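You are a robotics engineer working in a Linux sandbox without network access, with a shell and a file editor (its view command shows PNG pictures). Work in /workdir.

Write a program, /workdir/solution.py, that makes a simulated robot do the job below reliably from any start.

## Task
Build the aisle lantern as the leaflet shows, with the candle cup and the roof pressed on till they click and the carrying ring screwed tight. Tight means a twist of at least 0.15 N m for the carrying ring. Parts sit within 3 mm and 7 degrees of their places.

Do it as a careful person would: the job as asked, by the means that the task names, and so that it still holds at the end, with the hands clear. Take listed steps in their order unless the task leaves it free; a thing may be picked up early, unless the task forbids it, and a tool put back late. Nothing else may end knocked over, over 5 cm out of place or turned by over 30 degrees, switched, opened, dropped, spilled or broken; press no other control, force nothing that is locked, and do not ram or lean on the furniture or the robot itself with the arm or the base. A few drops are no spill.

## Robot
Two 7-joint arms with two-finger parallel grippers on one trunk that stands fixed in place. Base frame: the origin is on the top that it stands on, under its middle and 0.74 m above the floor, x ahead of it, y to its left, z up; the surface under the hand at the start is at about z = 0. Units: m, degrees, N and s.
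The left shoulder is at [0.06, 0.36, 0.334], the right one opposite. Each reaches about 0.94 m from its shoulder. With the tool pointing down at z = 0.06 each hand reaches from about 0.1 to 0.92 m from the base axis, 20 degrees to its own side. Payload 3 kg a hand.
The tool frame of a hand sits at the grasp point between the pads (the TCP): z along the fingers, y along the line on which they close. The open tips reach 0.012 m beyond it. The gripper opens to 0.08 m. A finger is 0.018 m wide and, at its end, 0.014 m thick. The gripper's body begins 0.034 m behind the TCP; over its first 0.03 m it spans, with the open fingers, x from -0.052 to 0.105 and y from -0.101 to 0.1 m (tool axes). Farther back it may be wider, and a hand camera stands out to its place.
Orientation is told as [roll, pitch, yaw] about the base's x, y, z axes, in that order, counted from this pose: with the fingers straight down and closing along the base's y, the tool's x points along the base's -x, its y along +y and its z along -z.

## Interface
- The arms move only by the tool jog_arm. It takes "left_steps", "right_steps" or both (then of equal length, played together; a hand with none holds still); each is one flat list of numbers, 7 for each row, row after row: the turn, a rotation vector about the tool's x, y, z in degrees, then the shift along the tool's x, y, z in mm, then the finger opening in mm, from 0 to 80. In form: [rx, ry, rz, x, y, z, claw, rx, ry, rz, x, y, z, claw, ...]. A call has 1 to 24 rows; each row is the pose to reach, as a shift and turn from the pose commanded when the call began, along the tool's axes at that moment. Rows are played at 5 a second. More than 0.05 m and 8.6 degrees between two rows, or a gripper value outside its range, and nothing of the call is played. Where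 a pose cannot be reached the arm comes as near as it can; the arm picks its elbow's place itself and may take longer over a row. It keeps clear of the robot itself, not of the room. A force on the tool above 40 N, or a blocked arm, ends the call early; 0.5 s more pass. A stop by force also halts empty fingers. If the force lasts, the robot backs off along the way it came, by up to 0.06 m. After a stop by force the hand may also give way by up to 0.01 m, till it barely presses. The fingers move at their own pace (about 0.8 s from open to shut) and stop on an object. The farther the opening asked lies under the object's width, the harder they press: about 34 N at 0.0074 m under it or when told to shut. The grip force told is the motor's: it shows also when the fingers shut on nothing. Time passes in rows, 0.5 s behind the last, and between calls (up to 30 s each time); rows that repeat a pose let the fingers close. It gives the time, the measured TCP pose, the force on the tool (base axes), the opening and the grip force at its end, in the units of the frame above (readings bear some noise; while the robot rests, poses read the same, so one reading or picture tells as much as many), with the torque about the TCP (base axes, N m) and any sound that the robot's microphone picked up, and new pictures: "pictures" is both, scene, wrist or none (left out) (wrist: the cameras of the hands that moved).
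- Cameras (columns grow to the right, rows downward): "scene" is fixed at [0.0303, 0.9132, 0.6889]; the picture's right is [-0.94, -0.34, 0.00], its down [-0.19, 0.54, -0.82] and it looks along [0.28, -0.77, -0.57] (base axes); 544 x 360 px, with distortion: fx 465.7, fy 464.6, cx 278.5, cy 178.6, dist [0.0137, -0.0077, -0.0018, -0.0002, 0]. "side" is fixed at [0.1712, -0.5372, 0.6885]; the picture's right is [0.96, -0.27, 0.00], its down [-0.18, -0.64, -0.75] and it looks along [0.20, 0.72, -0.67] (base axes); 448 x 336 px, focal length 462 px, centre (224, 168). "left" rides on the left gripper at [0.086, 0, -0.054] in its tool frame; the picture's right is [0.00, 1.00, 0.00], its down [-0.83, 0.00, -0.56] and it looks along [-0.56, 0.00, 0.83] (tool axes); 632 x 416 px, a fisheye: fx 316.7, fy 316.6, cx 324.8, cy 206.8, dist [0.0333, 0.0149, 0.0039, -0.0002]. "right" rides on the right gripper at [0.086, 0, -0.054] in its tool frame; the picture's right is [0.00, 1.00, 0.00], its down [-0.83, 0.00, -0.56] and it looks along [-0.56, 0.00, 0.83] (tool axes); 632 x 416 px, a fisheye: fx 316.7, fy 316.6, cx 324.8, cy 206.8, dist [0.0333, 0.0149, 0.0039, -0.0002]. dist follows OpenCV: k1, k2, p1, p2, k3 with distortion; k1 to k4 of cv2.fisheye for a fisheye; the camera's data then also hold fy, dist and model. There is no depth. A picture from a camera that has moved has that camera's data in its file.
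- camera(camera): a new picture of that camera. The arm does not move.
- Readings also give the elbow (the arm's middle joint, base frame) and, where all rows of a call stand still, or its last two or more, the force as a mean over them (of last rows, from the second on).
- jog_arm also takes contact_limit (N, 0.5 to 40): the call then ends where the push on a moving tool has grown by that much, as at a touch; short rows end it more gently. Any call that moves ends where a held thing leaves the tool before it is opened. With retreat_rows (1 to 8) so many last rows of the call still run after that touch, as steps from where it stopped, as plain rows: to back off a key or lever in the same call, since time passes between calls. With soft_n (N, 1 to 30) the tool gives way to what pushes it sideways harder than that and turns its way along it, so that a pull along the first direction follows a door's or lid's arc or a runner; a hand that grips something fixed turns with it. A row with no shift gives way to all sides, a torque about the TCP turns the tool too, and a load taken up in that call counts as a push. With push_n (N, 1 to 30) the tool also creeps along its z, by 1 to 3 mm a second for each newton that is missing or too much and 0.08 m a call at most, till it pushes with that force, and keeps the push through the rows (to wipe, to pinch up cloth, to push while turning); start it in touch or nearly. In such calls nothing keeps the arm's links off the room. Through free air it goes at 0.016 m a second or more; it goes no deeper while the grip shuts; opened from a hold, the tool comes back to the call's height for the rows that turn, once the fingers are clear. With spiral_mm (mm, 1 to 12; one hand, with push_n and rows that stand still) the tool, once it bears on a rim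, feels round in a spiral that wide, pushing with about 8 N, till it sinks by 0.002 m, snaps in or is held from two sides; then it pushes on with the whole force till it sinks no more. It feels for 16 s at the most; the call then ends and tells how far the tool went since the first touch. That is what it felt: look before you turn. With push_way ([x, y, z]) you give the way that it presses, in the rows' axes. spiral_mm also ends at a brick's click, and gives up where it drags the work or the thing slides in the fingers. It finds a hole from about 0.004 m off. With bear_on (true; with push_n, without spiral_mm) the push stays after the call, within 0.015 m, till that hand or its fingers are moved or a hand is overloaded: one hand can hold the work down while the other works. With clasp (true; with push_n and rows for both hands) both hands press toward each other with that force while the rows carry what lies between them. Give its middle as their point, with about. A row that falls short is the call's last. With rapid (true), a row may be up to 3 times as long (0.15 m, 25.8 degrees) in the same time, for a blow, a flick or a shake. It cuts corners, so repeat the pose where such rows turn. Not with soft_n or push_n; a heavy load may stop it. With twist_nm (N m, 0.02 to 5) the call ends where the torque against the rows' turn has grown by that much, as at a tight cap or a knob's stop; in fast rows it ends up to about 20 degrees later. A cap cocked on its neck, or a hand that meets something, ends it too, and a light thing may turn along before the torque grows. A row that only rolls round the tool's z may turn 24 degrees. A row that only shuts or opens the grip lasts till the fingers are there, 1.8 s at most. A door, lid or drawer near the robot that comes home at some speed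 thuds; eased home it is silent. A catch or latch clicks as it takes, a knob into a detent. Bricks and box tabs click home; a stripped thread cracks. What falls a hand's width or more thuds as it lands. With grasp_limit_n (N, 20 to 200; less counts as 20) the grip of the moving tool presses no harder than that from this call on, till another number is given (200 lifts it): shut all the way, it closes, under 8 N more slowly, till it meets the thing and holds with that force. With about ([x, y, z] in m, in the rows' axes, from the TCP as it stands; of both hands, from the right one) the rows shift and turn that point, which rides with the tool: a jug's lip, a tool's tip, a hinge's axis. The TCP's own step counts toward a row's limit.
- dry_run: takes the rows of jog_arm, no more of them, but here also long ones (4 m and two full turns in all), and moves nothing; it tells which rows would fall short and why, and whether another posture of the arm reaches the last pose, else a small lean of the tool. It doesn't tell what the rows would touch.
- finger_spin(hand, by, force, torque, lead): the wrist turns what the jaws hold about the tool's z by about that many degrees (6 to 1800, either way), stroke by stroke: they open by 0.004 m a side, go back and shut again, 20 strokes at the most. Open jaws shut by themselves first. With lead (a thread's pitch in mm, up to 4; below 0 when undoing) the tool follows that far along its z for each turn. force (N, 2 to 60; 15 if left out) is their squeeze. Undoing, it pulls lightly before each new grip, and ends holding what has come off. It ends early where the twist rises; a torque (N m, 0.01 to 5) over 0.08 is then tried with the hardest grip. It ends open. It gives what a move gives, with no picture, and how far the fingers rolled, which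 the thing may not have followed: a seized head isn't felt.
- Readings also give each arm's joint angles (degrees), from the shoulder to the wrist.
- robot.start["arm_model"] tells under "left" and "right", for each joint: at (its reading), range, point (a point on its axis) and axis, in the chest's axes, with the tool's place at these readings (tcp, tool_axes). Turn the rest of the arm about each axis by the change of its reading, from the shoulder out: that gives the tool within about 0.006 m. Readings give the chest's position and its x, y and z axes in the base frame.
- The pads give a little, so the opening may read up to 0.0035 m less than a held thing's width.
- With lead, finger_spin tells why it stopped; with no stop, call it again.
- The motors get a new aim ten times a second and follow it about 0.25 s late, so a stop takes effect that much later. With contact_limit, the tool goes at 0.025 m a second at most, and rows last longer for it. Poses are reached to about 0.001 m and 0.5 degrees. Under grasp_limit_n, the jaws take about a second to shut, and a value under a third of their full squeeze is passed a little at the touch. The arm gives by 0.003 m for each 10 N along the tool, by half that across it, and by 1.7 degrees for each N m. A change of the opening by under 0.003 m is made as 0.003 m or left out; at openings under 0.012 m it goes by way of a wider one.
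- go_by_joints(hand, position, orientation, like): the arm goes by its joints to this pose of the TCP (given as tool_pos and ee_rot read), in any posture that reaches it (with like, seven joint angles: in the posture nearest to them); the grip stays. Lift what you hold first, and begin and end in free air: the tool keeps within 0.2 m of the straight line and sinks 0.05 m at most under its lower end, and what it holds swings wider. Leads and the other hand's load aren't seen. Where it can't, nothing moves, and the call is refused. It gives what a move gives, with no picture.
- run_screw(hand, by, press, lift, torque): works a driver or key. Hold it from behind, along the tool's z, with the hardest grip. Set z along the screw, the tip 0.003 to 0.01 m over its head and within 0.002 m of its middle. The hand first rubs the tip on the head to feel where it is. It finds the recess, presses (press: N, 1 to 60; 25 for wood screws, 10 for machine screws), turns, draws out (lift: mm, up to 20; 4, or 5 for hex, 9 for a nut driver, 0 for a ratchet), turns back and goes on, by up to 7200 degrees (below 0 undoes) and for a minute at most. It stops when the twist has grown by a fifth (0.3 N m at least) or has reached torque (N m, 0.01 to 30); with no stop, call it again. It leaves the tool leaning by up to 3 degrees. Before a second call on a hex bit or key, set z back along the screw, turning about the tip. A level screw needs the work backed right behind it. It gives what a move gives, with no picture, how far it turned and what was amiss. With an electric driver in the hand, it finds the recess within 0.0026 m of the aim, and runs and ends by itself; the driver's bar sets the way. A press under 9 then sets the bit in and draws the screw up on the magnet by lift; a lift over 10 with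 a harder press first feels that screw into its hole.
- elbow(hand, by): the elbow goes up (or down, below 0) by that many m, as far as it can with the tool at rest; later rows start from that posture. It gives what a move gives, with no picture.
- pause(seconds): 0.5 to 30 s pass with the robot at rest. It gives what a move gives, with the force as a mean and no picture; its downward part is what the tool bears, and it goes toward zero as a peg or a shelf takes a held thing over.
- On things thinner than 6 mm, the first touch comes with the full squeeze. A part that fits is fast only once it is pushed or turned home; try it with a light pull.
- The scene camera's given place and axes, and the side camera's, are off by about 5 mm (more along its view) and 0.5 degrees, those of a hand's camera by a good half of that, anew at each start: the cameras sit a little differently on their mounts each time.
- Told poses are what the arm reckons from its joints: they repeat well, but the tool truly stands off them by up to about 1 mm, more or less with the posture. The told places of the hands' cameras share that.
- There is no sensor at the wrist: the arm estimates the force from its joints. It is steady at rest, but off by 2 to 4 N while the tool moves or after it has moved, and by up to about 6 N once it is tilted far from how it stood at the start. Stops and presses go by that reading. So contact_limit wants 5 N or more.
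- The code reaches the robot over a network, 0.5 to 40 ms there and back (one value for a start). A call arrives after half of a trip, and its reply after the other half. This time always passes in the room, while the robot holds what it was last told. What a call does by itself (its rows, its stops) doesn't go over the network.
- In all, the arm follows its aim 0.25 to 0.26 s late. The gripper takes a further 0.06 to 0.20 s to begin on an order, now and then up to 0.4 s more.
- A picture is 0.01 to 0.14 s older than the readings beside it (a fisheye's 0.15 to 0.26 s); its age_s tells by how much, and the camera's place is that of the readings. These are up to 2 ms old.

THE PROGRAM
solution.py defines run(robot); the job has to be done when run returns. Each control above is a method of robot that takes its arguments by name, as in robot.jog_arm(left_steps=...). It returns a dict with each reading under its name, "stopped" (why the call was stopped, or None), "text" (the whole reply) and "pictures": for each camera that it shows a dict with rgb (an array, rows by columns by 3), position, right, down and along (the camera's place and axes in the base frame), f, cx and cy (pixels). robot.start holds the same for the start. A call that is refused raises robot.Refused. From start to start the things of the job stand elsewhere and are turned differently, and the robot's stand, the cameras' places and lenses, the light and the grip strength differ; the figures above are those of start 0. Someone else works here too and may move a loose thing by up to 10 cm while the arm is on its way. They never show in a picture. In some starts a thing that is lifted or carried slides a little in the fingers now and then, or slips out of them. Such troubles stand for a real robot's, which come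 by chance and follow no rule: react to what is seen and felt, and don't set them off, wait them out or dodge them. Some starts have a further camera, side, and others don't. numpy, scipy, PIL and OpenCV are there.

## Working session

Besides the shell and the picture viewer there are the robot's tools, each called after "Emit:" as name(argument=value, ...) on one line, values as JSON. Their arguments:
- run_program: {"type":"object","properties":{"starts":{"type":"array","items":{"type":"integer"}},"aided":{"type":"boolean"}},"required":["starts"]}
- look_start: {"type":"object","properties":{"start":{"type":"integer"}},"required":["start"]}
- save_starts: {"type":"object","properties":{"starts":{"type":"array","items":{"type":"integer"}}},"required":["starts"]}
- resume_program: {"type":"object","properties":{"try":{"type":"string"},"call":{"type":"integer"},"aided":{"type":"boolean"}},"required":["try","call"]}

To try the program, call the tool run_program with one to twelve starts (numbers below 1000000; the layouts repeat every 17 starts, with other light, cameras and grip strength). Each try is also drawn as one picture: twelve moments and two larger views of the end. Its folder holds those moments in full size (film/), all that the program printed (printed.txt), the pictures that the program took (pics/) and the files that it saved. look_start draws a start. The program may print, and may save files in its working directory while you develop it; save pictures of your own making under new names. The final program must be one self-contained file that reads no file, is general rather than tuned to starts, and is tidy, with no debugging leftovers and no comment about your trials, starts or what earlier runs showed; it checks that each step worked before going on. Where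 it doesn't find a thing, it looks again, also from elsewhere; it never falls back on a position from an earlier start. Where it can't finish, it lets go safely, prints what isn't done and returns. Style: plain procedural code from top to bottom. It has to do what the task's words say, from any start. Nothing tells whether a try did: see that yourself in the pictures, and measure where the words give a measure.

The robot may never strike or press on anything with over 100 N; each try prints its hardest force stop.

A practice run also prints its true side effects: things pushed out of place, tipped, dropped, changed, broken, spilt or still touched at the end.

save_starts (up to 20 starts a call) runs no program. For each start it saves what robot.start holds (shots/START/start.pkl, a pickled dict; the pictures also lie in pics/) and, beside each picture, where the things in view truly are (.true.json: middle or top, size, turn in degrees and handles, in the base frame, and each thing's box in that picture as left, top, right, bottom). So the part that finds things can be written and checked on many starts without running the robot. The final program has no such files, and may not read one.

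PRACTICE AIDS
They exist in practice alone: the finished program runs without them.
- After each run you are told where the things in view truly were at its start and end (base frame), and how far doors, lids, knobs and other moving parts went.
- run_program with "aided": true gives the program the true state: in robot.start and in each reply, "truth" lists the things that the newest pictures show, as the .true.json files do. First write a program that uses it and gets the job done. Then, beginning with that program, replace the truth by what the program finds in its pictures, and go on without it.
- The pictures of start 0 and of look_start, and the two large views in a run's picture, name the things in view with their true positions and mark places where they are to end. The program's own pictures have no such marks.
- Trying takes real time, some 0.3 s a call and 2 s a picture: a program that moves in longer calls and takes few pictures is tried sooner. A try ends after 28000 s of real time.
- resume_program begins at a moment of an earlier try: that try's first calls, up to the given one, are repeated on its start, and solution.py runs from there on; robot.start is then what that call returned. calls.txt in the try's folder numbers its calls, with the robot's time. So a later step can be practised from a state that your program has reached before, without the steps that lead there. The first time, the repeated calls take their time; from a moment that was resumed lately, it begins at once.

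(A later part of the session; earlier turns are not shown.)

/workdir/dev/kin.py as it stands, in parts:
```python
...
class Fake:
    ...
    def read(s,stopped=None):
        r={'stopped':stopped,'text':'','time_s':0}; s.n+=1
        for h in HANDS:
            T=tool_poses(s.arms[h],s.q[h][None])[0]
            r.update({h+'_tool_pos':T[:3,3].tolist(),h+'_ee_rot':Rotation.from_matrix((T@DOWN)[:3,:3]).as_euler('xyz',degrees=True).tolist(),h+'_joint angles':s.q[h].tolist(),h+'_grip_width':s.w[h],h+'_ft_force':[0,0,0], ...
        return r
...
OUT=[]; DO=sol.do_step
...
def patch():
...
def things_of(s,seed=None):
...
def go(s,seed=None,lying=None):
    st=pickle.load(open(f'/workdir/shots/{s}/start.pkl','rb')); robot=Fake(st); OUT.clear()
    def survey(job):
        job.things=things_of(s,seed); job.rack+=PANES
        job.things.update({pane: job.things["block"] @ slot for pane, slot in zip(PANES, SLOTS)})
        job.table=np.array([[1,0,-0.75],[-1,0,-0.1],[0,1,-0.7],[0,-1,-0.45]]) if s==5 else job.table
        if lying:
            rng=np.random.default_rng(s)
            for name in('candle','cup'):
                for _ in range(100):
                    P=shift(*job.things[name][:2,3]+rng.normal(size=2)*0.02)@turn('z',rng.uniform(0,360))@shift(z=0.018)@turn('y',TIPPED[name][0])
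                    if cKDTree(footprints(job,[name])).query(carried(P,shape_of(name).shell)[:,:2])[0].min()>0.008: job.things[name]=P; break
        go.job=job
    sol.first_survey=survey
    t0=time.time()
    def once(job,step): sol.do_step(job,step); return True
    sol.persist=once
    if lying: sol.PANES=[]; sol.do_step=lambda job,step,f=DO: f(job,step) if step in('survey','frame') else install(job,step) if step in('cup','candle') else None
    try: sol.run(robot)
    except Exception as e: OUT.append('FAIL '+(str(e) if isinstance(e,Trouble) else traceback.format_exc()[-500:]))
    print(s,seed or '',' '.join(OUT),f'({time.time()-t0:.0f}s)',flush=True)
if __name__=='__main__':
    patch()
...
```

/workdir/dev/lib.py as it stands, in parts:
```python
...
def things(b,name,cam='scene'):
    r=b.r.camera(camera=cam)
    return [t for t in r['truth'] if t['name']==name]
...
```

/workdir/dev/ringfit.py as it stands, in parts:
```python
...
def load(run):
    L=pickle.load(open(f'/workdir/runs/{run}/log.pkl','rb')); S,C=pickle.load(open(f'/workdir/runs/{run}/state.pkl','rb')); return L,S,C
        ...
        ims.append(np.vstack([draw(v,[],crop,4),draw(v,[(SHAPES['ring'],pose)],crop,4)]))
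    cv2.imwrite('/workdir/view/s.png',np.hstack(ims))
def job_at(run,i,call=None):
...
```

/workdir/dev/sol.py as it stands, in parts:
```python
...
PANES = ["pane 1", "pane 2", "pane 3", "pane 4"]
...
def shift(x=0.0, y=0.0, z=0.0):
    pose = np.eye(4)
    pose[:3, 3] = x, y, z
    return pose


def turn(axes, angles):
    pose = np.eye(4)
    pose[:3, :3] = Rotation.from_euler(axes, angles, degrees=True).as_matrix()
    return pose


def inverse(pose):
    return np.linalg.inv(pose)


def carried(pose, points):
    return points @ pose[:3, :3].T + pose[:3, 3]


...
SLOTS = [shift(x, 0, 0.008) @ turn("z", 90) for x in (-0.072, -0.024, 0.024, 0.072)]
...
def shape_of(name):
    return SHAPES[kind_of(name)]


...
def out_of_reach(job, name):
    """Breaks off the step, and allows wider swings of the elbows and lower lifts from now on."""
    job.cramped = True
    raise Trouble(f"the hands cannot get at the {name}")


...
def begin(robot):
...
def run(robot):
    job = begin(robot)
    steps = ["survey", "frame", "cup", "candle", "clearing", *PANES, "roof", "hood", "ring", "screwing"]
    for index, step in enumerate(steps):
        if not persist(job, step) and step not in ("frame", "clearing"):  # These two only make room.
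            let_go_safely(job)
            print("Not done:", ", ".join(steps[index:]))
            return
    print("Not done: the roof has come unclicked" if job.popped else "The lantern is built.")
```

```bash
cd /workdir/dev; export OMP_NUM_THREADS=1; cat > shuffle.py <<'E'
"""kinematic dry runs on layouts drawn from the pooled places of the known ones"""
import kin
from kin import *
PERSIST=sol.persist
NAMES=['block','frame','roof','cup','candle','hood','ring']
REAL={s:things_of(s) for s in range(17)}
def pts(n,P): return carried(P,shape_of(n).shell)[:,:2]
FEET=[(0,0),(0.06,0.36),(0.06,-0.36)]
def stats():
    g=[min(cKDTree(pts(a,T[a])).query(pts(b,T[b]))[0].min() for a,b in itertools.combinations(T,2)) for T in REAL.values()]
    f=[np.min([cdist(pts(a,T[a]),FEET).min(axis=0) for a in T],axis=0) for T in REAL.values()]
    print(np.round(sorted(g),3),np.round(np.min(f,axis=0),3))
def draw(s,seed,table):
    rng=np.random.default_rng(seed)
    while True:
        T={k:v for k,v in REAL[s].items() if k=='leaflet'}
        for n in NAMES:
            for _ in range(60):
                o=REAL[int(rng.integers(17))][n]; c=shift(*o[:2,3])
                P=shift(*rng.normal(size=2)*0.03)@c@turn('z',rng.normal()*20 if n=='block' else rng.uniform(-180,180))@inverse(c)@o
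                p=pts(n,P)
                if (not T or cKDTree(np.vstack([pts(k,v) for k,v in T.items()])).query(p)[0].min()>GAP) and (cdist(p,FEET).min(axis=0)>FOOT).all() and (p@table[:,:2].T+table[:,2]).max()<-0.02 and P[0,3]>0.06:
                    T[n]=P; break
            else: break
        else: return T
GAP=0.022; FOOT=np.array([0.095,0.115,0.15])
def go(seed):
    s=seed%17
    st=pickle.load(open(f'/workdir/shots/{s}/start.pkl','rb')); robot=Fake(st); OUT.clear()
    def survey(job):
        job.table=np.array([[1,0,-0.75],[-1,0,-0.1],[0,1,-0.7],[0,-1,-0.45]]) if s==5 else job.table
        job.things=draw(s,seed,job.table); job.rack+=PANES
        job.things.update({pane: job.things["block"] @ slot for pane, slot in zip(PANES, SLOTS)}); go.job=job; go.first=dict(job.things)
    sol.first_survey=survey; t0=time.time()
    try: sol.run(robot)
    except Exception: OUT.append('Not done CRASH '+traceback.format_exc()[-500:])
    bad=any('Not done' in o for o in OUT); tr=any(o.startswith('|') for o in OUT)
    print(seed,'FAIL' if bad else 'ok',(' '.join(dict.fromkeys(OUT))[:420].replace('the hands cannot get at the','X') if bad or tr else len(OUT)),f'({time.time()-t0:.0f}s)',flush=True)
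    if bad: print('   ',{k:np.round(np.r_[v[:2,3]],2).tolist() for k,v in go.first.items() if k not in PANES},flush=True)
if __name__=='__main__':
    if len(sys.argv)<2: stats(); sys.exit()
    patch()
    for seed in eval(sys.argv[1]): go(seed)
E
python3 shuffle.py; (timeout 520 python3 shuffle.py "range(0,200,2)" > /tmp/a.txt 2>&1 & timeout 520 python3 shuffle.py "range(1,200,2)" > /tmp/b.txt 2>&1; wait); cat /tmp/a.txt /tmp/b.txt | grep -c " ok "; cat /tmp/a.txt /tmp/b.txt | grep -v " ok [0-9]* "
```

```text
[0. 0. 0. 0. 0. 0. 0. 0. 0. 0. 0. 0. 0. 0. 0. 0. 0.] [0.102 0.098 0.189]
41
0 ok cu:r0.5/-0 ca:l2.8/52 > ca:r0.9/-0 fr:r-0.2/-0 pa:r0.9/-0 pa:l1.0/-0 pa:l1.3/15 ro:l1.2/30 ro:l0.2/-0 ho:l0.3/-0 | ring: X ring ri:r1.8/15 ri:r0.1/-0 (42s)
4 ok fr:r-0.1/-0 cu:r1.1/-18 > ri:l0.6/-0 ri:l0.0/-0 ho:l1.4/-18 | cup: X cup cu:r2.0/-0 ro:l2.0/42 | candle: X candle ca:r2.2/-0 pa:r1.0/-0 pa:r0.9/-0 pa:r2.2/-0 pa:r1.8/-0 ro:r0.4/-0 ho:l1.5/30 ri:l0.1/-0 (74s)
10 FAIL fr:r-0.1/-0 cu:r0.5/-0 ca:r0.9/-0 pa:r0.9/-0 pa:r1.0/-0 pa:r1.2/15 ro:l0.6/-0 > ro:r0.1/-0 ho:l1.5/15 | ring: X ring | Not done: ring, screwing (39s)
    {'leaflet': [0.68, 0.09], 'block': [0.35, -0.11], 'frame': [0.18, 0.16], 'roof': [0.39, 0.48], 'cup': [0.48, 0.12], 'candle': [0.31, 0.35], 'hood': [0.26, -0.21], 'ring': [0.27, -0.42]}
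33 ok cu:l3.9/62 | cup: no clear way for the left arm > cu:r0.7/-0 ca:r1.1/-0 pa:r0.9/-0 pa:r1.4/-0 pa:l2.2/15 ro:l1.6/30 ro:l0.5/-0 ho:r1.7/-18 ri:l0.1/-0 (98s)
```

```bash
cd /workdir/dev; export OMP_NUM_THREADS=1; (timeout 570 python3 shuffle.py "range(50,250,2)" > /tmp/a.txt 2>&1 & timeout 570 python3 shuffle.py "range(51,250,2)" > /tmp/b.txt 2>&1; wait); cat /tmp/a.txt /tmp/b.txt | grep -c " ok "; cat /tmp/a.txt /tmp/b.txt | grep -v " ok [0-9]* " | cut -c1-420
```

```text
35
66 ok fr:r-0.1/-0 cu:r0.5/-0 ca:r1.2/-0 fr:r-0.2/-0 pa:l1.5/-0 pa:l1.8/-0 pa:l2.5/15 pa:l3.1/15 ro:r1.0/15 > ro:r0.0/-0 ho:r1.1/15 | ring: X ring ri:l3.0/15 ri:r0.1/-0 (50s)
78 FAIL cu:l2.8/52 > cu:r0.6/-0 ca:l1.4/15 ca:r0.8/-0 fr:r0.0/-0 pa:r0.9/-0 pa:r1.2/-0 pa:l0.7/-0 ro:l1.1/-0 | hood: X hood | Not done: hood, ring, screwing (168s)
    {'leaflet': [0.68, 0.09], 'block': [0.31, -0.08], 'frame': [0.43, 0.16], 'roof': [0.46, 0.35], 'cup': [0.19, 0.43], 'candle': [0.36, 0.45], 'hood': [0.44, -0.05], 'ring': [0.1, 0.17]}
82 ok fr:r0.1/-0 cu:r2.7/-18 > cu:r0.5/-0 ca:r0.7/-0 pa:r0.9/-0 pa:r1.6/15 ro:l0.9/15 ro:r0.2/-0 ho:r0.8/15 | ring: X ring ri:r3.7/30 (54s)
55 FAIL cu:r1.2/-0 ca:r1.9/-18 > ca:r0.7/-0 pa:l1.2/-0 pa:l1.6/-0 pa:l2.1/15 ho:l0.3/-0 ri:l1.1/15 | pane 4: X pane 4 | Not done: pane 4, roof, hood, ring, screwing (45s)
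    {'leaflet': [0.63, 0.27], 'block': [0.16, -0.13], 'frame': [0.32, 0.17], 'roof': [0.38, 0.44], 'cup': [0.18, 0.23], 'candle': [0.22, 0.29], 'hood': [0.25, -0.19], 'ring': [0.16, -0.01]}
69 FAIL fr:r-0.0/-0 ca:r0.3/-0 > ho:r0.8/15 | cup: X cup | Not done: cup, candle, clearing, pane 1, pane 2, pane 3, pane 4, roof, hood, ring, screwing (118s)
    {'leaflet': [0.62, 0.24], 'block': [0.38, 0.03], 'frame': [0.18, 0.09], 'roof': [0.25, 0.35], 'cup': [0.45, 0.16], 'candle': [0.35, 0.23], 'hood': [0.25, 0.21], 'ring': [0.28, -0.09]}
```

```bash
cd /workdir/dev; export OMP_NUM_THREADS=1; (timeout 570 python3 shuffle.py "range(120,350,2)" > /tmp/a.txt 2>&1 & timeout 570 python3 shuffle.py "range(121,350,2)" > /tmp/b.txt 2>&1; wait); cat /tmp/a.txt /tmp/b.txt | grep -c " ok "; cat /tmp/a.txt /tmp/b.txt | grep -v " ok " | cut -c1-420
```

```text
54
150 FAIL fr:r-0.2/-0 cu:r0.7/-0 ca:r2.2/30 > ca:r0.7/-0 pa:r0.9/-0 ri:r0.4/-0 | pane 4: X pane 4 | Not done: pane 4, roof, hood, ring, screwing (52s)
    {'leaflet': [0.7, 0.1], 'block': [0.48, -0.11], 'frame': [0.16, 0.13], 'roof': [0.54, 0.42], 'cup': [0.34, 0.19], 'candle': [0.22, 0.26], 'hood': [0.26, -0.29], 'ring': [0.33, -0.02]}
```

```bash
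cd /workdir/dev; export OMP_NUM_THREADS=1; cat > t_tmp.py <<'E'
from shuffle import *
ims=[]
for seed in (10,78,55,69,150,None):
    s=(seed if seed is not None else 14)%17
    st=pickle.load(open(f'/workdir/shots/{s}/start.pkl','rb')); job=sol.begin(Fake(st))
    T=draw(s,seed,job.table) if seed is not None else REAL[s]
    im=np.full((380,420,3),255,np.uint8); px=lambda p:(int(210-p[1]*370),int(340-p[0]*370))
    for n,P in T.items():
        for p in pts(n,P): cv2.circle(im,px(p),1,(0,0,0),-1)
        cv2.putText(im,n[:3],px(P[:2,3]),0,0.45,(0,0,255),1)
    for f,r in zip(FEET,(0.05,0.1,0.1)): cv2.circle(im,px(f),int(r*370),(255,0,0),1)
    w=job.wall; a=w[:2]*w[3]; t=np.array([-w[1],w[0]]); cv2.line(im,px(a-t),px(a+t),(0,150,0),1)
    cv2.putText(im,str(seed),(5,15),0,0.5,(0,0,0),1); ims.append(im)
cv2.imwrite('/workdir/view/s.png',np.vstack([np.hstack(ims[:3]),np.hstack(ims[3:])]))
for s in range(17):
    st=pickle.load(open(f'/workdir/shots/{s}/start.pkl','rb')); job=sol.begin(Fake(st)); T={k:v for k,v in REAL[s].items() if k in NAMES+['leaflet']}
    g=min((cKDTree(pts(a,T[a])).query(pts(b,T[b]))[0].min(),a,b) for a,b in itertools.combinations(T,2))
    wl=min((np.min(job.wall[3]-pts(n,T[n])@job.wall[:2]),n) for n in NAMES)
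    lf=min((cKDTree(pts('leaflet',T['leaflet'])).query(pts(n,T[n]))[0].min(),n) for n in NAMES if n!='roof')
    print(s,'gap %.3f %s %s'%g,'wall %.3f %s'%wl,'leaflet %.3f %s'%lf)
E
python3 t_tmp.py
```

```text
0 gap 0.033 frame candle wall 0.219 hood leaflet 0.085 cup
1 gap 0.030 frame block wall 0.259 ring leaflet 0.078 ring
2 gap 0.036 leaflet roof wall 0.261 cup leaflet 0.065 cup
3 gap 0.036 leaflet candle wall 0.175 block leaflet 0.036 candle
4 gap 0.029 candle roof wall 0.193 block leaflet 0.119 block
5 gap 0.023 leaflet roof wall 0.306 block leaflet 0.026 frame
6 gap 0.039 leaflet roof wall 0.227 cup leaflet 0.162 hood
7 gap 0.029 frame roof wall 0.249 ring leaflet 0.094 frame
8 gap 0.033 leaflet candle wall 0.252 candle leaflet 0.033 candle
9 gap 0.029 candle cup wall 0.279 frame leaflet 0.081 frame
10 gap 0.055 ring block wall 0.248 block leaflet 0.067 cup
11 gap 0.030 frame ring wall 0.264 hood leaflet 0.108 candle
12 gap 0.031 frame block wall 0.256 hood leaflet 0.053 hood
13 gap 0.033 leaflet cup wall 0.303 cup leaflet 0.033 cup
14 gap 0.037 leaflet cup wall 0.200 hood leaflet 0.037 cup
15 gap 0.034 frame block wall 0.276 ring leaflet 0.177 block
16 gap 0.034 candle hood wall 0.244 block leaflet 0.132 cup
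```

View /workdir/view/s.png

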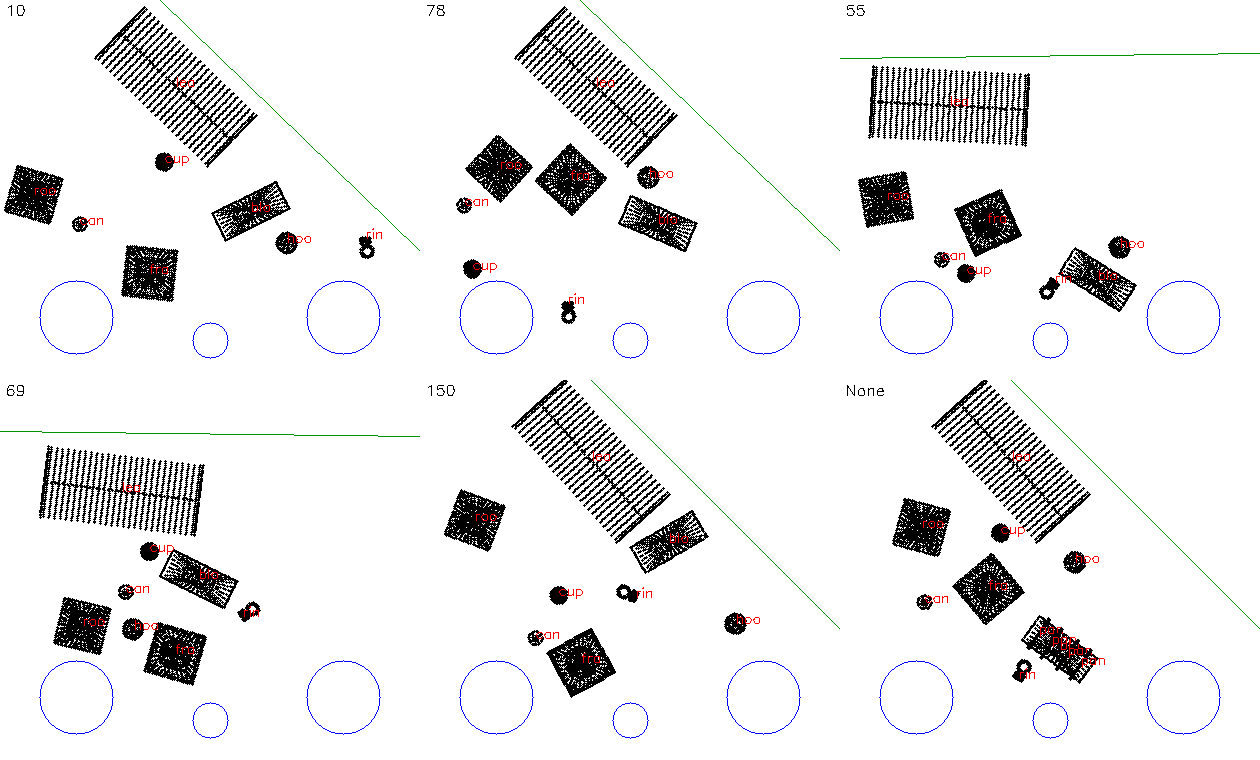

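```bash
cd /workdir; awk 'length>120 {print FILENAME":"FNR": "$0}' src/p*.py | sed 's/^src\///'
```

```text
p3_vision.py:273:     offsets = np.array([(x, y, z) for x, y in grid_of(np.zeros(2), 0.008, 0.0008) for z in np.arange(-0.02, 0.021, 0.0016)])
p3_vision.py:297:         return np.concatenate([angles / [16, 16, 2]] + [np.ravel(group - np.mean(group, axis=0)) for group in places.values()])
p3_vision.py:299:     return nudged(np.eye(4), np.r_[0, 0, 0, least_squares(scatter, np.zeros(3), loss="cauchy", f_scale=0.001, gtol=1e-14).x])
p4_arms.py:162:         apart = np.sqrt(np.einsum("pba,pba->pb", beyond, beyond).min(axis=1)) - np.r_[solid[:, 3], np.zeros(len(points))]
p4_arms.py:297:     stops = np.vstack([stops, strays[gaps_at(strays) > 0.02], *way_out(arm, ends[0], gaps_at), *way_out(arm, goal, gaps_at)])
p4_arms.py:334:     """For each posture, how often the arm has failed in one like it; with the wrist rolled elsewhere, that counts half."""
p4_arms.py:335:     return sum((np.abs(postures - failed)[:, :joints].max(axis=1) < 25) / 2 for failed in job.failed[hand] for joints in (6, 7))
p5_world.py:67:     paired = np.minimum(change, 2 * np.interp(rows + marks[2, 1] - marks[1, 1], rows, ndimage.maximum_filter(change, 60)))
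p5_world.py:103:     seen = inside(view, pixels, 10) & unhidden(view, carried(candle, wick), view.blockers + [(SHAPES["candle"], candle)])
p5_world.py:246:         if locate(job, views, name) or (len(views) > 4 and group_of(job, name) == [name] and discover(job, views, name)):
p5_world.py:278:         sightings += [(*sight_pane(job, views, name, groove, 0), job.lantern) for groove in vacant(job, "frame", GROOVES)]
p6_plan.py:52:         grips = [(abs(pitch) / 30, np.array([STAND_OFF @ TIPPED_UP @ turn("z", side) @ pitched(0.119, pitch) for side in (0, 180)]))
p6_plan.py:61:         grips = [(0, shift(-0.001, 0, 0.04) @ turn("yz", (66, 180)) @ DOWN), (0, shift(-0.005, 0, 0.043) @ turn("y", -38) @ DOWN)]
p6_plan.py:68:             inverse(pose) @ shift(*place[:2]) @ turn("z", heading(pose[:3, 2]) + side + yaw) @ pitched(max(place[2], least), pitch)
p6_plan.py:70:             for effort, place, yaws in ((0, thick, (0, -15, 15)), (0.6, thick, (-45, -30, 30, 45)), (1.2, middle, (60, 75, 90, 105, 120)))]
p6_plan.py:81:     return np.array([pose @ turn("z", angle) for pose in poses for angle in range(0, 360, 360 if lies(pose) else period)])
p6_plan.py:103:     costs += (np.abs(np.diff(paths, axis=0)).max(axis=(0, 2)) / 20 - 1.5).clip(0)  # The elbow should not have to swing round.
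p6_plan.py:126:             arrival = best_reach(job, hand, name, alike(name, goals), inverse(plan.pose) @ plan.tool, height_over(goals[0]))
p6_plan.py:152:     return upright + [shift(*place) @ turn("z", yaw) @ rest for place in chosen[:count] for yaw in QUARTERS if lies(pose)]
p6_plan.py:219:     places = {other: [spot for spot in free_places(job, other) if distance(spot, job.things[name]) > apart[other] + 0.04]
p6_plan.py:280:                       for x in (0.36, 0.44) for z in (0.34, 0.42) for yaw in (-25, 0, 25) for tilt in tilts for roll in rolls])
p6_plan.py:290:             gap = clearance(job, taker, waiting[index, None], surroundings(job, taker, other_posture=giving[index]), 0.024)
p7_hands.py:126:             if distance(tool_of(job, hand) @ in_tool, plan.pose) < (0.01 if load.name in PANES or lies(spot) else 0.005):
p8_job.py:43:              + [(1, depth, 3.5) for depth in (1.5, 2.5, 3.5, 4.5)] + [(0.7, 6, 2.5), (0.4, 8, 1.2), (0, 10, 0), (0, 12, 0)])
p8_job.py:151:     """Has a hand stand open over the ring on the stud. Returns the hand and the wrist rolls that it can turn through."""
p8_job.py:287:         loose = sorted((name for name in PANES if name not in job.lantern), key=lambda name: lies_flat(name, job.things[name]))
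```

```bash
cd /workdir/dev; cat ed.py; cat > t_tmp.py <<'E'
import ast,re
src=open('/workdir/solution_run045.py.bak').read(); t=ast.parse(src)
names=[n.id for n in ast.walk(t) if isinstance(n,ast.Name) and isinstance(n.ctx,ast.Load)]+[n.attr for n in ast.walk(t) if isinstance(n,ast.Attribute)]
for n in t.body:
    ds=[n.name] if isinstance(n,(ast.FunctionDef,ast.ClassDef)) else [x.id for g in n.targets for x in ast.walk(g) if isinstance(x,ast.Name)] if isinstance(n,ast.Assign) else [a.asname or a.name for a in n.names] if isinstance(n,(ast.Import,ast.ImportFrom)) else []
    for d in ds:
        if d not in names: print('unused',d)
    if isinstance(n,ast.FunctionDef):
        loads={x.id for x in ast.walk(n) if isinstance(x,ast.Name) and isinstance(x.ctx,ast.Load)}
        for v in {x.id for x in ast.walk(n) if isinstance(x,ast.Name) and isinstance(x.ctx,ast.Store)}|{a.arg for a in n.args.args}:
            if v not in loads and v!='_': print('unused local',n.name,v)
print([n.name for n in t.body if isinstance(n,ast.FunctionDef) and not ast.get_docstring(n) and n.end_lineno-n.lineno>5])
E
python3 t_tmp.py
```

```text
def edit(p,*pairs):
    p='/workdir/src/'+p; s=open(p).read()
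    for a,b in pairs:
        assert s.count(a)==1,(p,s.count(a),a[:70])
        s=s.replace(a,b)
    open(p,'w').write(s)
def cut(p,start,end,new):
    p='/workdir/src/'+p; s=open(p).read(); i=s.index(start); j=s.index(end,i) if end else len(s)
    open(p,'w').write(s[:i]+new+s[j:])
unused run
['begin', 'do_step', 'run']
```

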